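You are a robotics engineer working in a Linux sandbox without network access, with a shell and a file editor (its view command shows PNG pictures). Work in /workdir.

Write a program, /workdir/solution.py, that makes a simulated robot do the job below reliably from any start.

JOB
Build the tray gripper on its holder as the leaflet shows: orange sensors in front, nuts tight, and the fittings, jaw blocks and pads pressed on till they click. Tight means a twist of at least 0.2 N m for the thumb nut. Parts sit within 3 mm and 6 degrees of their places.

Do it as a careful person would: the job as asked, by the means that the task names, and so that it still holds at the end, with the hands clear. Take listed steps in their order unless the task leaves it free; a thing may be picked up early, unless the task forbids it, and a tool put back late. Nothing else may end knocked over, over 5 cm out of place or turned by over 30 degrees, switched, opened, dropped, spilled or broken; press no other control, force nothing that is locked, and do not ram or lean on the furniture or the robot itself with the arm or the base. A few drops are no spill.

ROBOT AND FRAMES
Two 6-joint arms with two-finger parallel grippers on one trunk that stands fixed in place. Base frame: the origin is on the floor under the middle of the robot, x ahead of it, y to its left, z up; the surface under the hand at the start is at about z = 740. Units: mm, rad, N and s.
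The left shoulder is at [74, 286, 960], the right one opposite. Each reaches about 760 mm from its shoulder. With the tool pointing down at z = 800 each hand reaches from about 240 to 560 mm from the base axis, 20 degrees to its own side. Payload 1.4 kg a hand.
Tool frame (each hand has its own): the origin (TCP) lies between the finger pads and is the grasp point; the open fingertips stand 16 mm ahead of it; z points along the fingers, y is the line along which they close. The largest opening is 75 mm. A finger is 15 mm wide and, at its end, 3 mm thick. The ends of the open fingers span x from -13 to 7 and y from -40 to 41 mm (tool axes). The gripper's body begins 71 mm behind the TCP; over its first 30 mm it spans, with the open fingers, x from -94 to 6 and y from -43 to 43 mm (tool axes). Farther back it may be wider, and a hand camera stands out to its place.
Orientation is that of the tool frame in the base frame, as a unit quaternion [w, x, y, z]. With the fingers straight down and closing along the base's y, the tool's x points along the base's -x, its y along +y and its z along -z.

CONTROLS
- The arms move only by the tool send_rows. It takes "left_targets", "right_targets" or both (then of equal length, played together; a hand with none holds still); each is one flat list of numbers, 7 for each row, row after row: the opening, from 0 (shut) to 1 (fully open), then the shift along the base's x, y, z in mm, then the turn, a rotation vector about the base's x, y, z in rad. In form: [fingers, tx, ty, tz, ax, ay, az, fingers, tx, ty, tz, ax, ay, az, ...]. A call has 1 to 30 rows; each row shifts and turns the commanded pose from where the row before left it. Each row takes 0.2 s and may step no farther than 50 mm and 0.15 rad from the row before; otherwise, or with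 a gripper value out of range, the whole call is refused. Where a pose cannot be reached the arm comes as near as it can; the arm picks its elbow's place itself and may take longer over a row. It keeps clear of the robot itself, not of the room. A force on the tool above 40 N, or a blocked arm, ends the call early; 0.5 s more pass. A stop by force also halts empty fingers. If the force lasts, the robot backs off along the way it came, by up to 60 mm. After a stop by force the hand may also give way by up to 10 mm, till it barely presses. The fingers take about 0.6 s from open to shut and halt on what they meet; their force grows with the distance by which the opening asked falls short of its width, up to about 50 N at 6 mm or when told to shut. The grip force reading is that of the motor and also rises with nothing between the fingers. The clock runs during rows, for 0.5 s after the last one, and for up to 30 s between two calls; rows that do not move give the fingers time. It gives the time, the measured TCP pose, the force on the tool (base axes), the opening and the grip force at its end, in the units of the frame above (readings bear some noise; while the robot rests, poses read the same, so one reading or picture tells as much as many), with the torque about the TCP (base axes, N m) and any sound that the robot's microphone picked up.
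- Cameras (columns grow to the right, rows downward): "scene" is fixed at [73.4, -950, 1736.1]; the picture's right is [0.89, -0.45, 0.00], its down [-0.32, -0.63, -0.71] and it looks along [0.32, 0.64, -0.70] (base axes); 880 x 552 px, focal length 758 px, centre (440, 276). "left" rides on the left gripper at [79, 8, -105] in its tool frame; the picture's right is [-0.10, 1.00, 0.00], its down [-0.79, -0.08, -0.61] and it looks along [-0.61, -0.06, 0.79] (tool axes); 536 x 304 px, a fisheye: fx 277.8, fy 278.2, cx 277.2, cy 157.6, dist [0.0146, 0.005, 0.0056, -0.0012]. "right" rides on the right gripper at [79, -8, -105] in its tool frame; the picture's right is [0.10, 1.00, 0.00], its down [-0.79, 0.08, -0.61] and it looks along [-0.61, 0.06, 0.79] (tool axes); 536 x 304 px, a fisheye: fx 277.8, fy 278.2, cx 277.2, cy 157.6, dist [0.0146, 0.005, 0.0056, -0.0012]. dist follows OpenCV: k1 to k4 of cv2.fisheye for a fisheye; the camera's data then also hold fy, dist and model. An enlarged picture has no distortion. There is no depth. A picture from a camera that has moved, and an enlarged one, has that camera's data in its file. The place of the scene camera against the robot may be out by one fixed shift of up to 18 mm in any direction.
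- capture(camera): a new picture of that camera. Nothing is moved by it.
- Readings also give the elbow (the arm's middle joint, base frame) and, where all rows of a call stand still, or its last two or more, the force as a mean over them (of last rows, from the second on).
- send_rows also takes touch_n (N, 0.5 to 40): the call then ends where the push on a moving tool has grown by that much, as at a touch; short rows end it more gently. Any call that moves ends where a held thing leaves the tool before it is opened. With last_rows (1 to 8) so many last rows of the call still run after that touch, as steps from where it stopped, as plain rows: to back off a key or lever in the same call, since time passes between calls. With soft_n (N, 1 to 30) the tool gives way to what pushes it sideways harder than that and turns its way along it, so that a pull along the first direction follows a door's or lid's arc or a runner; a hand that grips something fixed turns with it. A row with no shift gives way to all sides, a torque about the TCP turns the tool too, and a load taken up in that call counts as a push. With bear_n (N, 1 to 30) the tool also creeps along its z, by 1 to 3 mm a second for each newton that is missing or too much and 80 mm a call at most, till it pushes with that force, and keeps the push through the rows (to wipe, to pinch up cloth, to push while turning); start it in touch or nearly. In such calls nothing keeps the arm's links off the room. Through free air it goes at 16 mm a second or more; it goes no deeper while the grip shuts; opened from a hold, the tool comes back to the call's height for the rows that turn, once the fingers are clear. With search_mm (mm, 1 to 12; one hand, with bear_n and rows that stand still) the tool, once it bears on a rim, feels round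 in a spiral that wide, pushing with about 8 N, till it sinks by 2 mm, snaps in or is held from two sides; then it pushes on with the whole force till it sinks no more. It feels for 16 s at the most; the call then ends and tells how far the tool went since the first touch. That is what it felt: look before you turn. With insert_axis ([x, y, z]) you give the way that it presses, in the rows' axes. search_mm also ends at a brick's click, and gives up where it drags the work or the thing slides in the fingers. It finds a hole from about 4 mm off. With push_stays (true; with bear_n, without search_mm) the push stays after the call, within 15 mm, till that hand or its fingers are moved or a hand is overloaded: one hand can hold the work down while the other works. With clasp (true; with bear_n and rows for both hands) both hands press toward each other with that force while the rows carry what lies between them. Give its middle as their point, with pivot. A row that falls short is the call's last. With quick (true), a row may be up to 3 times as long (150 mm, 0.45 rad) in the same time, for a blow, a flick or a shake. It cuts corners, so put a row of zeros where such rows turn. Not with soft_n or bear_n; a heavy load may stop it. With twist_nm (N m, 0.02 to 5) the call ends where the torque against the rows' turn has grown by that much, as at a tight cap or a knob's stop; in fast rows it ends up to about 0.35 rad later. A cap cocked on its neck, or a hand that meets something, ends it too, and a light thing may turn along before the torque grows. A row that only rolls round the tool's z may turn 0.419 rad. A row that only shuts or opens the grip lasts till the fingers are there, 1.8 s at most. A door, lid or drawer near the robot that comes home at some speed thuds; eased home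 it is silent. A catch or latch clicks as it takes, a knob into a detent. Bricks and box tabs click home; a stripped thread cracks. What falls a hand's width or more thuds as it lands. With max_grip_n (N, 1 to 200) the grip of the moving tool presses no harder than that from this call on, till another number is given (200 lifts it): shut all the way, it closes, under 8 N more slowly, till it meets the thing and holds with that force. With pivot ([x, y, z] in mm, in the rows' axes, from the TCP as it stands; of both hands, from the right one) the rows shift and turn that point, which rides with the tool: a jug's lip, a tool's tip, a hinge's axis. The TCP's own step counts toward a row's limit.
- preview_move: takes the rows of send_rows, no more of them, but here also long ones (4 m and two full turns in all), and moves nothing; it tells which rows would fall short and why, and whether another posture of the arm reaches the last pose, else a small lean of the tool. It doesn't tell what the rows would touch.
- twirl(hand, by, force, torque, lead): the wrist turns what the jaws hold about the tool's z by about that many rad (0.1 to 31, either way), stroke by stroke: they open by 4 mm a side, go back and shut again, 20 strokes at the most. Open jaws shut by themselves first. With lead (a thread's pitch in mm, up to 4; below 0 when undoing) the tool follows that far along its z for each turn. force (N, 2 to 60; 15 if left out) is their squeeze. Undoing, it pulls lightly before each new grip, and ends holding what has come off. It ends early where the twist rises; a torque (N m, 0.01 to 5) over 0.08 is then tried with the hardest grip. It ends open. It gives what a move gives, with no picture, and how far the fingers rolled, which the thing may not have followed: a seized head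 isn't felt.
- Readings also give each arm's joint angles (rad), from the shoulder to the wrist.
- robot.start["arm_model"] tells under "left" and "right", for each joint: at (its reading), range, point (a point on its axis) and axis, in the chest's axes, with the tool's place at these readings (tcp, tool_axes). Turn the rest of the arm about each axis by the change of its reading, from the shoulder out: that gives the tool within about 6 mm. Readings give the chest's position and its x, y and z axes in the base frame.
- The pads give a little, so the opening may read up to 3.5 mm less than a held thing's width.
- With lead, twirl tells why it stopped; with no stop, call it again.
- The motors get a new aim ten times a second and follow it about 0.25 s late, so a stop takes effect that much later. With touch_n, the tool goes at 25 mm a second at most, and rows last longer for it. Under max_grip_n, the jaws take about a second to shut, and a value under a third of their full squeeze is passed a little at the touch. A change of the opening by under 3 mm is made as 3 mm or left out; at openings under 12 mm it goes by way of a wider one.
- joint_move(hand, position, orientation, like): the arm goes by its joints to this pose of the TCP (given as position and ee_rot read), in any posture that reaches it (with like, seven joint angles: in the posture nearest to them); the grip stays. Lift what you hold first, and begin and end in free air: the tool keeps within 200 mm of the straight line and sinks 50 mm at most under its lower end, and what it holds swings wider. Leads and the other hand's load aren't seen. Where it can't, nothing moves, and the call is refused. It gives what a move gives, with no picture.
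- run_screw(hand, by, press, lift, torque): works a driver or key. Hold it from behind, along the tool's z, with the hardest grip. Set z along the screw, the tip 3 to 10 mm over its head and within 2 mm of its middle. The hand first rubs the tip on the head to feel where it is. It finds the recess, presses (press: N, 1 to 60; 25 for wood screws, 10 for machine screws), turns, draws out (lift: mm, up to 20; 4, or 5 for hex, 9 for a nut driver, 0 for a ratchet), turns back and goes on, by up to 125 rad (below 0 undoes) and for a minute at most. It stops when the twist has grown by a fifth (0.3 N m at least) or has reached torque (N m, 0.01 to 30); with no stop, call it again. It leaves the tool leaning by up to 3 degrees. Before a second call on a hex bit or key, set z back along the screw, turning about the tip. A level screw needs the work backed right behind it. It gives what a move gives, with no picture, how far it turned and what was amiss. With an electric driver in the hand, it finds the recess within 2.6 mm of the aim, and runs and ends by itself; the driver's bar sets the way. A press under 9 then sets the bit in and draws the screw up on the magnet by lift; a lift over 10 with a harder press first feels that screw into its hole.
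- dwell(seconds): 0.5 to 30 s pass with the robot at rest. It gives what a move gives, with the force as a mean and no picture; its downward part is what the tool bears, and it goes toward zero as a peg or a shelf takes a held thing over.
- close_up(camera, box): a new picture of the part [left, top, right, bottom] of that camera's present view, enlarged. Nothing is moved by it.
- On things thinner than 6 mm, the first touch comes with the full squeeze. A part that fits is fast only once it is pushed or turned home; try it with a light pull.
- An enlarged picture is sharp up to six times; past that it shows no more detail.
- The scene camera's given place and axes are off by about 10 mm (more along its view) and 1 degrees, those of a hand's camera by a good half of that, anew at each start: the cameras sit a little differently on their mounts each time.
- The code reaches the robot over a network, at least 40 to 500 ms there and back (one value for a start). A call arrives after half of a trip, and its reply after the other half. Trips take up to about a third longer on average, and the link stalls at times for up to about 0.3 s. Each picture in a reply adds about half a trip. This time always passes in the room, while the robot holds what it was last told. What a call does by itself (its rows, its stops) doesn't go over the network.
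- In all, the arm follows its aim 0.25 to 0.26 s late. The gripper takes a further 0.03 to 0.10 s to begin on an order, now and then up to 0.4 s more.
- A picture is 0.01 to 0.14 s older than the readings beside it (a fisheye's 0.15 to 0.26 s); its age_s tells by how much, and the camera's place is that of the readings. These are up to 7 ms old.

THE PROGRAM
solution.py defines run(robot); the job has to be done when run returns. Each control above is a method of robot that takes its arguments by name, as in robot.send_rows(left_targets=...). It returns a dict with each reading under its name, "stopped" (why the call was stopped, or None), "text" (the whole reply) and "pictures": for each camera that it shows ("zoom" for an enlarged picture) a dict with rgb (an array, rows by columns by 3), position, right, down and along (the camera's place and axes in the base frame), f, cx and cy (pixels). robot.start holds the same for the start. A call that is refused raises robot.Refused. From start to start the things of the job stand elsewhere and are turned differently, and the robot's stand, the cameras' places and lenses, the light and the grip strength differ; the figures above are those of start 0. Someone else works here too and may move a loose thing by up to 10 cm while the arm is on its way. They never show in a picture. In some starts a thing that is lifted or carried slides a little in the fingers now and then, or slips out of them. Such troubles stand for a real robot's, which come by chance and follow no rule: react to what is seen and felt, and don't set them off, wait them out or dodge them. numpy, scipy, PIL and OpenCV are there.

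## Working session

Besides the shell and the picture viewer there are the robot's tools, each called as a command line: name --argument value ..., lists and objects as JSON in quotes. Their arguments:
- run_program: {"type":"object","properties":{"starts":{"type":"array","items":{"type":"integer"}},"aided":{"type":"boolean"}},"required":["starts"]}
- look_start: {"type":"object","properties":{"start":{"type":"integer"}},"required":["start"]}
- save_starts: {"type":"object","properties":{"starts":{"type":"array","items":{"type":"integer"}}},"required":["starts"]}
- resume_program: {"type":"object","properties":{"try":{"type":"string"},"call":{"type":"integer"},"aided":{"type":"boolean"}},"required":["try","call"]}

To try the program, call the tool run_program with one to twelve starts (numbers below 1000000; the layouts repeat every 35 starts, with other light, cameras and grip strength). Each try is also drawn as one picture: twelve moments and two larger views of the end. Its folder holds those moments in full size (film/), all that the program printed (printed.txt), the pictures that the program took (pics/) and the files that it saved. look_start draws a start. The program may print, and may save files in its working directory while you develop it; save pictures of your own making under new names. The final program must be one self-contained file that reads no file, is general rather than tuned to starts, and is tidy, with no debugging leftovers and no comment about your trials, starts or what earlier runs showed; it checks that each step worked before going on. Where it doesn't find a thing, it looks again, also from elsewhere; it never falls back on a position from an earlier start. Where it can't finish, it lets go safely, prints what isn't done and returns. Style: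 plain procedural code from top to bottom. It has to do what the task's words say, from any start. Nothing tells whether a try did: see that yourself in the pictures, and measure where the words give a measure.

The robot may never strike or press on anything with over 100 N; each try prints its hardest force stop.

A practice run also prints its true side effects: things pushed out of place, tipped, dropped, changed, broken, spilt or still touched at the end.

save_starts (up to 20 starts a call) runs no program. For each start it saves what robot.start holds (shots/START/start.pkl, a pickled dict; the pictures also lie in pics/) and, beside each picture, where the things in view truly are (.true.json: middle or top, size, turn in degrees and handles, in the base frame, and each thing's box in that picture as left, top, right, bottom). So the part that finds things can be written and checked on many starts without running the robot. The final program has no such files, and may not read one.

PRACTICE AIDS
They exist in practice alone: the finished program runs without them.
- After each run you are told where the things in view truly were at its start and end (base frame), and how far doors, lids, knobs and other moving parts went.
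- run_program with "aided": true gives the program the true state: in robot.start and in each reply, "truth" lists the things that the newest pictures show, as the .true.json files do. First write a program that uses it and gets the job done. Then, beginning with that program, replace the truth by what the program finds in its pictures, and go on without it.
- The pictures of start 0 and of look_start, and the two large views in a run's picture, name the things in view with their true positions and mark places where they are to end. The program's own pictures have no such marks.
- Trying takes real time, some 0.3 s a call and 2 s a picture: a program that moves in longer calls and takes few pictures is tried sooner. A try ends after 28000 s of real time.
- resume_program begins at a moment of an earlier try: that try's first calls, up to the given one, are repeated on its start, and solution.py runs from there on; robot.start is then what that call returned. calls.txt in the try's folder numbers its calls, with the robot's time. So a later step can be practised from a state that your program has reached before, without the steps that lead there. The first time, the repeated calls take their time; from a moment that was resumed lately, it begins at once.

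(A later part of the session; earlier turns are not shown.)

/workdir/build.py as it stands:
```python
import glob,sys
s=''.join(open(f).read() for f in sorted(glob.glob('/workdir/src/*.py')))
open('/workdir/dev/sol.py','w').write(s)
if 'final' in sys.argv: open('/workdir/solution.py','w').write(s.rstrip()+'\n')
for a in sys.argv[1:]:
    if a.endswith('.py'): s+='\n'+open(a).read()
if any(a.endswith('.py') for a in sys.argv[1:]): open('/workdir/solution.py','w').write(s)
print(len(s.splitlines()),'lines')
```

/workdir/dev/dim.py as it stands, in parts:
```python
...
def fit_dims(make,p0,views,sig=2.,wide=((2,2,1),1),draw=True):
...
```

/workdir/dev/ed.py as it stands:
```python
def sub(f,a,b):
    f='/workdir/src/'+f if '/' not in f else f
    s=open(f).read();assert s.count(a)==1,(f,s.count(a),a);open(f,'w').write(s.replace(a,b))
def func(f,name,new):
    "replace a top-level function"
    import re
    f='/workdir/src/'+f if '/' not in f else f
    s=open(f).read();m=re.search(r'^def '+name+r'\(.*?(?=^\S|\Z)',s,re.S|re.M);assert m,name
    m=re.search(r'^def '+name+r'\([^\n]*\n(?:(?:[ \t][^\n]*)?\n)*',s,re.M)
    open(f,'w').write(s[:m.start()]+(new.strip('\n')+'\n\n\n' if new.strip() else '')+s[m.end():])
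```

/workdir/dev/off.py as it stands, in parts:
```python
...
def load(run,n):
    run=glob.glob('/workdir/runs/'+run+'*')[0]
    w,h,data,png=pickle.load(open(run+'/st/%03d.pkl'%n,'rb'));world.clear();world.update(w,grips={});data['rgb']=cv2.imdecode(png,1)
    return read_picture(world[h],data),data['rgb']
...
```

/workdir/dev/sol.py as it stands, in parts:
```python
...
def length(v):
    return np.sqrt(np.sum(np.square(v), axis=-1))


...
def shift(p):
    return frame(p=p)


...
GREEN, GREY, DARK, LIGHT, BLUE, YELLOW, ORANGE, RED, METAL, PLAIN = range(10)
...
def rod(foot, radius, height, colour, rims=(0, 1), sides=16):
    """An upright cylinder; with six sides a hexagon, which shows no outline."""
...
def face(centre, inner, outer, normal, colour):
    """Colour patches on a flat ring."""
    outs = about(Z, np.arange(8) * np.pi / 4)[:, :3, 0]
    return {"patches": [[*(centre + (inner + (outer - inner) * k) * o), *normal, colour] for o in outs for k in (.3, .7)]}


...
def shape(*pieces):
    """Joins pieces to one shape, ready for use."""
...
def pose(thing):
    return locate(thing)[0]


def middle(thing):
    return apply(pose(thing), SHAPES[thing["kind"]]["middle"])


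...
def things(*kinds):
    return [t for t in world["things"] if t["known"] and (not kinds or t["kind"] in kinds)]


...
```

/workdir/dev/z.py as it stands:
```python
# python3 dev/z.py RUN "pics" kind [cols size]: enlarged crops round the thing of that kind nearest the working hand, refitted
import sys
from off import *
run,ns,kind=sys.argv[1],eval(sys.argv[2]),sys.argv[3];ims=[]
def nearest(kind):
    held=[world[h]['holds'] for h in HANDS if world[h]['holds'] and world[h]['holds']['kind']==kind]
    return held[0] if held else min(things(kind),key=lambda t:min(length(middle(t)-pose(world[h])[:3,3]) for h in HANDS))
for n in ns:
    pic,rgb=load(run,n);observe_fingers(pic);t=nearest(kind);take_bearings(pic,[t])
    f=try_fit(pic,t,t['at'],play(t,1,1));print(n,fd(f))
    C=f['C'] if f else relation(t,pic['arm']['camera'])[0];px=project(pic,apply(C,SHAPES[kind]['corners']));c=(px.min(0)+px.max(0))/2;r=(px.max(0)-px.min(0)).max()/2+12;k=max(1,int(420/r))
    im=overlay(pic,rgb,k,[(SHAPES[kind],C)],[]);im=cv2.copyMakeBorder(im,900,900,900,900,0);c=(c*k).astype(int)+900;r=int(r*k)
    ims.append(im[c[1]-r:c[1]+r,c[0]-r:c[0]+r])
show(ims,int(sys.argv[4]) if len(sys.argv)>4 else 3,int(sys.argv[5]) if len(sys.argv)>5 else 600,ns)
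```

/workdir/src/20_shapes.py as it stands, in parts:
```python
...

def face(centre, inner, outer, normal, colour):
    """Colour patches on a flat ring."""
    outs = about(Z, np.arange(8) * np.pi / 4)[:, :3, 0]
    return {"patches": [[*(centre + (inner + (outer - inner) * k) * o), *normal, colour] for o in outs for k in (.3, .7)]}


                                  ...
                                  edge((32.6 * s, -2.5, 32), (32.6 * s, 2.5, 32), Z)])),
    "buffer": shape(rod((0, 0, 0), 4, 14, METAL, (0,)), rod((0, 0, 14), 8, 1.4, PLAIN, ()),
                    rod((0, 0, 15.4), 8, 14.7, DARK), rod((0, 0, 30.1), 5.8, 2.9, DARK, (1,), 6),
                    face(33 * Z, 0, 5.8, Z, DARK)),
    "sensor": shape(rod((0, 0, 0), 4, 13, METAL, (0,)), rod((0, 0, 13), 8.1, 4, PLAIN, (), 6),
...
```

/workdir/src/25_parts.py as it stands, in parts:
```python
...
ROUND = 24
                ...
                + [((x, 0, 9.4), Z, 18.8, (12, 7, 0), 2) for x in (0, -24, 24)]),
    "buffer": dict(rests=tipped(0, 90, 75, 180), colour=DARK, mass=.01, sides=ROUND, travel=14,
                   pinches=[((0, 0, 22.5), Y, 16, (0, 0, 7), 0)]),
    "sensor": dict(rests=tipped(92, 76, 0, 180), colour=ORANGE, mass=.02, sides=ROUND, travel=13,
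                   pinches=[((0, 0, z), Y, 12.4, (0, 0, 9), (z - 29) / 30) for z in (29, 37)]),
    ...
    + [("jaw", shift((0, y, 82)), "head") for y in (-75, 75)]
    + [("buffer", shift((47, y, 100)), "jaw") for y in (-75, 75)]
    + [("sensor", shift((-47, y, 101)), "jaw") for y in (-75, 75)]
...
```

View /workdir/tmp/a.png

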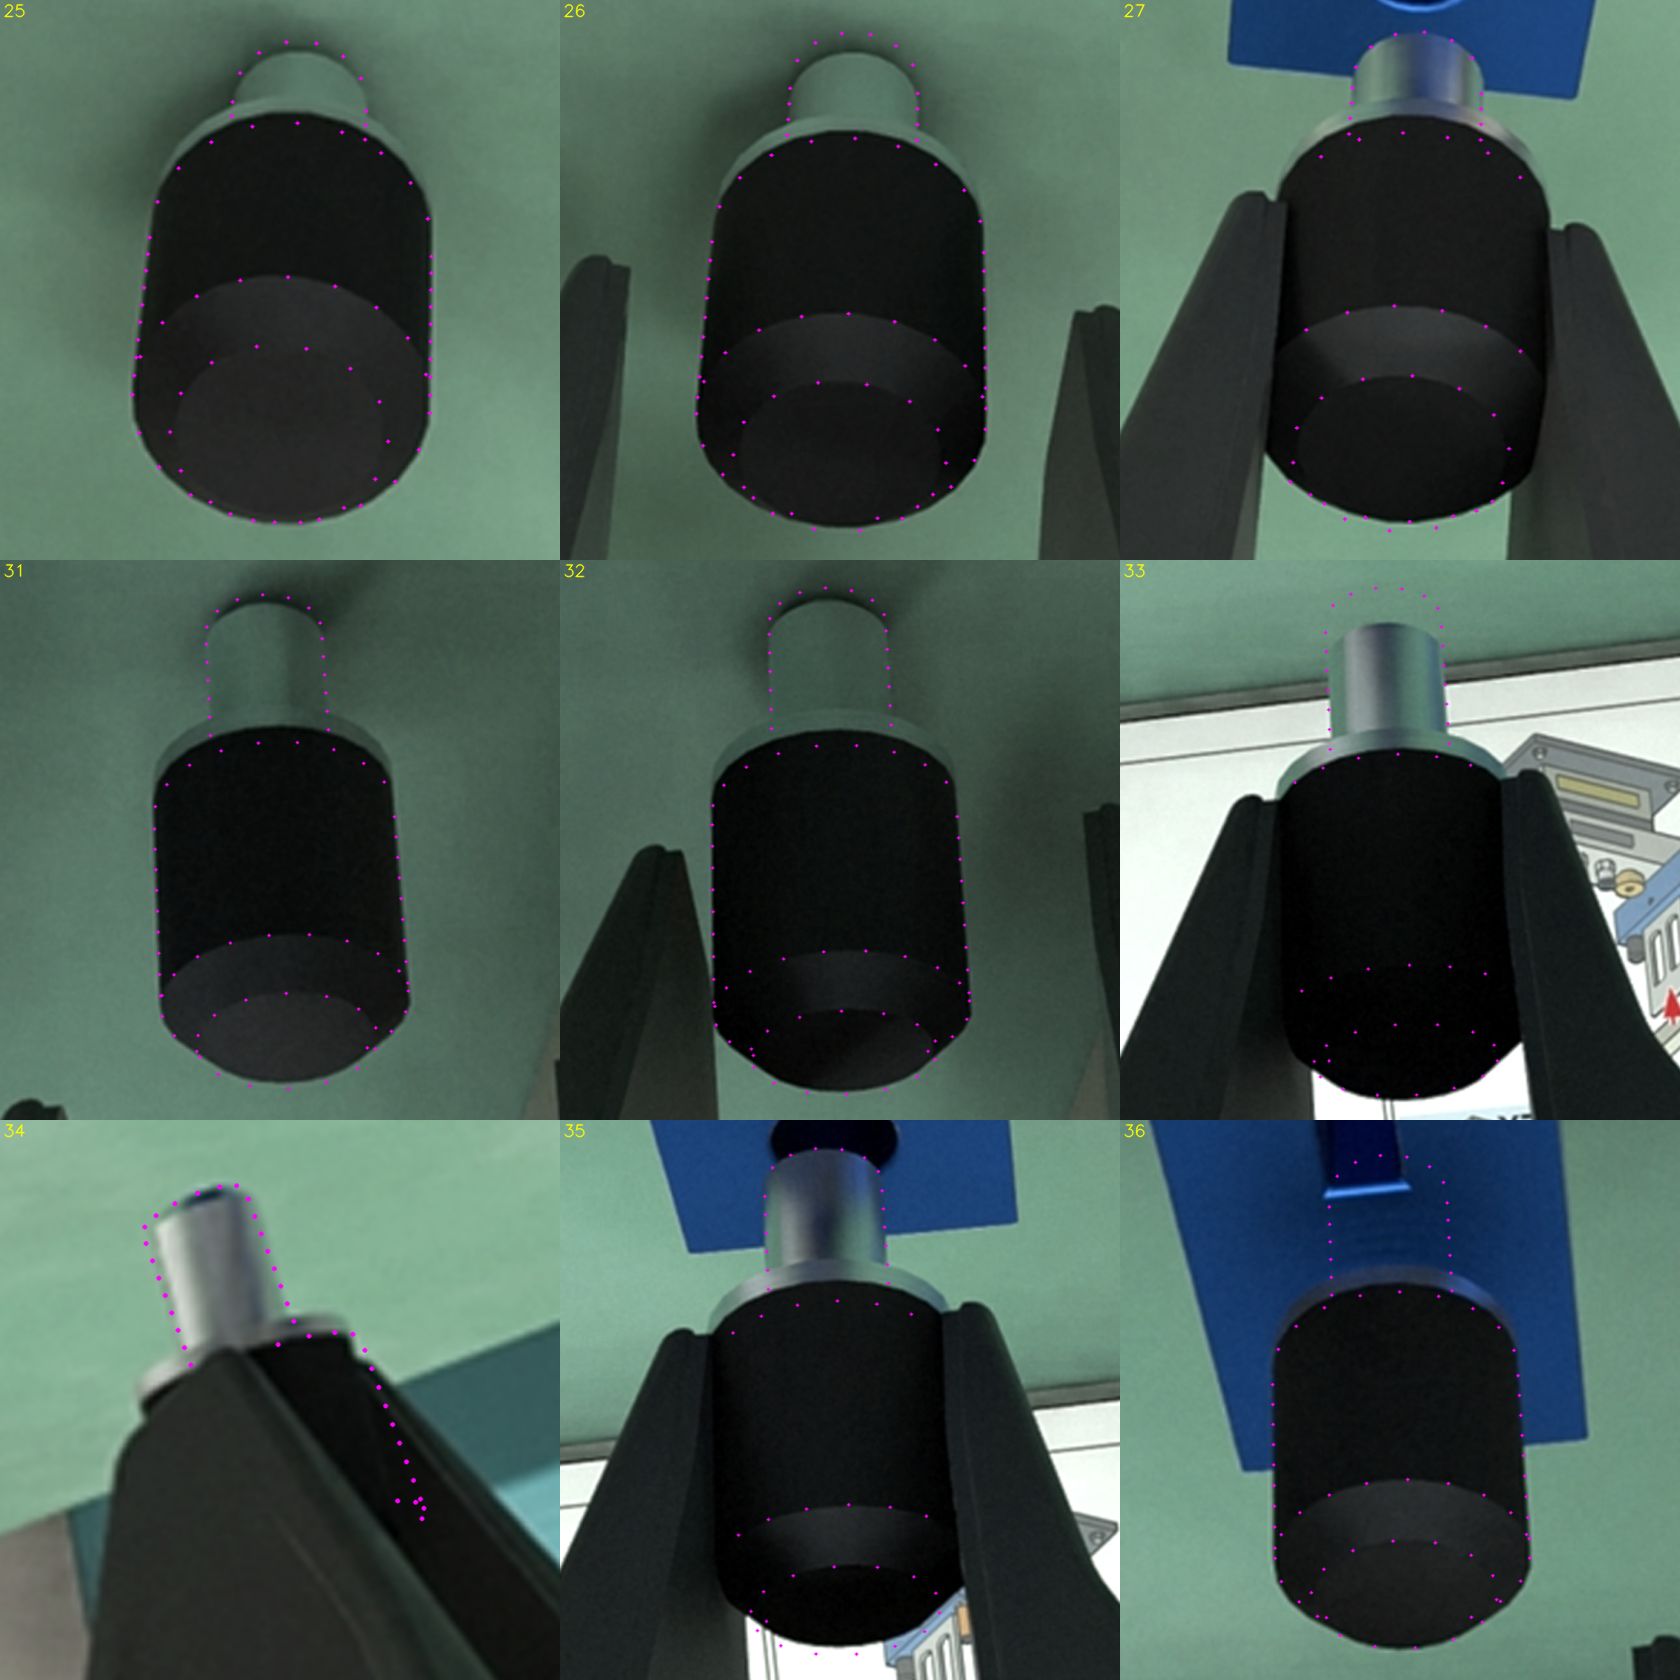

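```bash
cd /workdir/dev && cat > /tmp/d1.py <<'E'
import sys;sys.path.insert(0,'/workdir/dev')
from dim import *
def make(p):
    z0,rs,z1,z2,rb,z3,rt=p
    return shape(rod((0,0,z0),rs,z1-z0,METAL,(0,)),rod((0,0,z1),rb,1.0,PLAIN,(0,)),rod((0,0,z2),rb,z3-z2,DARK),rod((0,0,z3),rt,33-z3,DARK,(1,),6),face(33*Z,0,5,Z,DARK))
def idx(run,n,kind):
    pic,rgb=load(run,n);ts=things(kind)
    return int(np.argmin([0 if t['on'] is not None and t['on']['kind']=='hand' else length(middle(t)-pose(pic['arm'])[:3,3]) for t in ts]))
views=[('015',n,'buffer',idx('015',n,'buffer')) for n in (25,26,27,31,32,33,34,35)]
fit_dims(make,[1.2,3.9,13,14.6,8,30,5.5],views,wide=((1,1,1),(1.5,1.5,0)))
E
python3 /tmp/d1.py
```

```text
dims [ 1.23  4.01 12.9  14.53  7.98 30.43  5.51] +- [0.13 0.03 0.08 0.08 0.03 0.04 0.03] res [np.float64(0.12), np.float64(0.11), np.float64(0.13), np.float64(0.11), np.float64(0.12), np.float64(0.29), np.float64(0.93), np.float64(0.16)]
```

View /workdir/tmp/a.png

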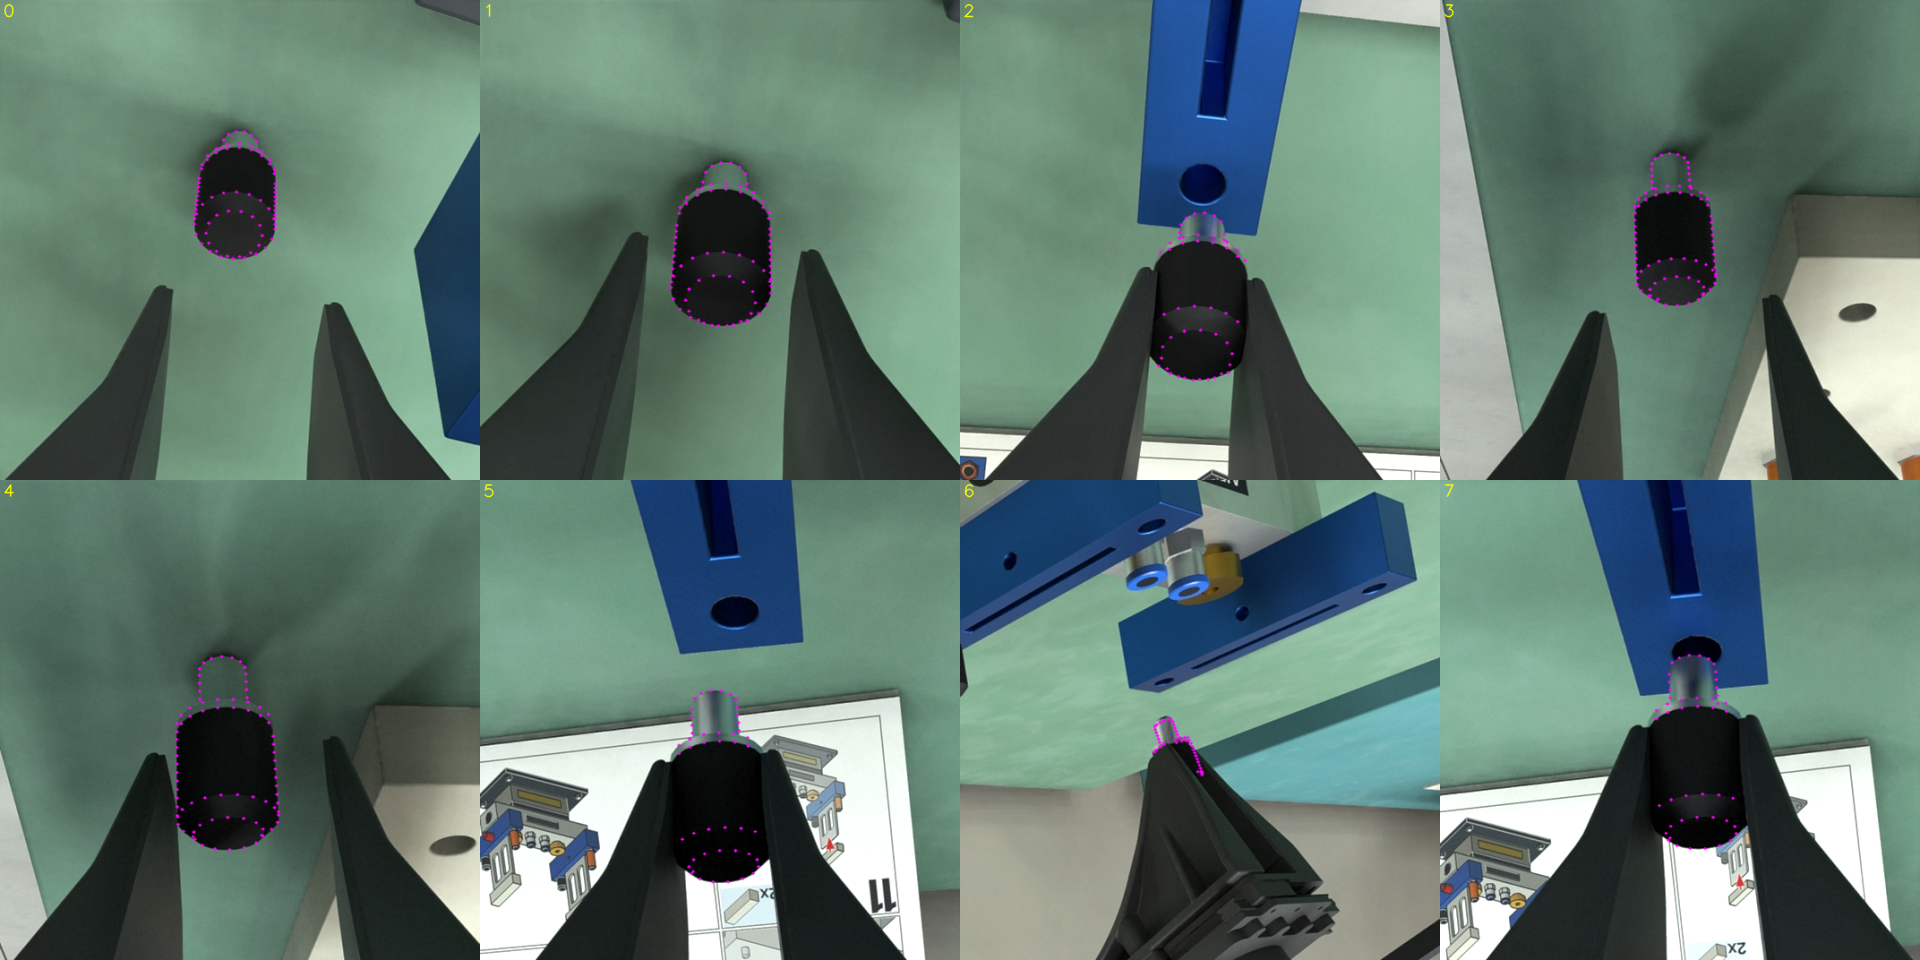

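```bash
cd /workdir/dev && python3 - <<'E'
from ed import *
sub('20_shapes.py','''    "buffer": shape(rod((0, 0, 0), 4, 14, METAL, (0,)), rod((0, 0, 14), 8, 1.4, PLAIN, ()),
                    rod((0, 0, 15.4), 8, 14.7, DARK), rod((0, 0, 30.1), 5.8, 2.9, DARK, (1,), 6),
                    face(33 * Z, 0, 5.8, Z, DARK)),''','''    "buffer": shape(*stem(4, 13), rod((0, 0, 13), 8, 1.5, PLAIN, ()), rod((0, 0, 14.5), 8, 16, DARK),
                    rod((0, 0, 30.5), 5.5, 2.5, DARK, (1,), 6), face(33 * Z, 0, 5.5, Z, DARK)),''')
sub('20_shapes.py','''def face(centre,''','''def stem(radius, height):
    """A bare pin with a chamfered tip at the origin."""
    return [rod((0, 0, 1.2), radius, height - 1.2, METAL, (0,)), rod((0, 0, 0), radius - 1.2, 1.2, PLAIN, (), 6)]


def face(centre,''')
sub('25_parts.py','sides=ROUND, travel=14,','sides=ROUND, travel=13,')
sub('25_parts.py','("buffer", shift((47, y, 100)), "jaw")','("buffer", shift((47, y, 101)), "jaw")')
E
cd .. && python3 build.py >/dev/null && cd dev && python3 z.py 015 "[37,38,2,3]" sensor 4 500; python3 z.py 015 "[37,38]" sensor 2 700
```

```text
37 n70 e0.96 c1.00 s4.6 
38 n71 e0.96 c0.88 s1.8 
2 None
3 None
37 n70 e0.96 c1.00 s4.6 
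38 n71 e0.96 c0.88 s1.8 Traceback (most recent call last):
  File "/workdir/dev/z.py", line 14, in <module>
    show(ims,int(sys.argv[4]) if len(sys.argv)>4 else 3,int(sys.argv[5]) if len(sys.argv)>5 else 600,ns)
    ~~~~^^^^^^^^^^^^^^^^^^^^^^^^^^^^^^^^^^^^^^^^^^^^^^^^^^^^^^^^^^^^^^^^^^^^^^^^^^^^^^^^^^^^^^^^^^^^^^^^
  File "/workdir/dev/off.py", line 21, in show
    def show(ims,cols,size,labels=None): mont(ims,cols,size,'/workdir/tmp/a.png',labels)
                                         ~~~~^^^^^^^^^^^^^^^^^^^^^^^^^^^^^^^^^^^^^^^^^^^
  File "/workdir/dev/mont.py", line 5, in mont
    k=size/max(m.shape[:2]); m=cv2.resize(m,None,fx=k,fy=k,interpolation=cv2.INTER_AREA if k<1 else cv2.INTER_CUBIC)
                               ~~~~~~~~~~^^^^^^^^^^^^^^^^^^^^^^^^^^^^^^^^^^^^^^^^^^^^^^^^^^^^^^^^^^^^^^^^^^^^^^^^^^^
cv2.error: OpenCV(4.12.0) /io/opencv/modules/imgproc/src/resize.cpp:4208: error: (-215:Assertion failed) !ssize.empty() in function 'resize'
```

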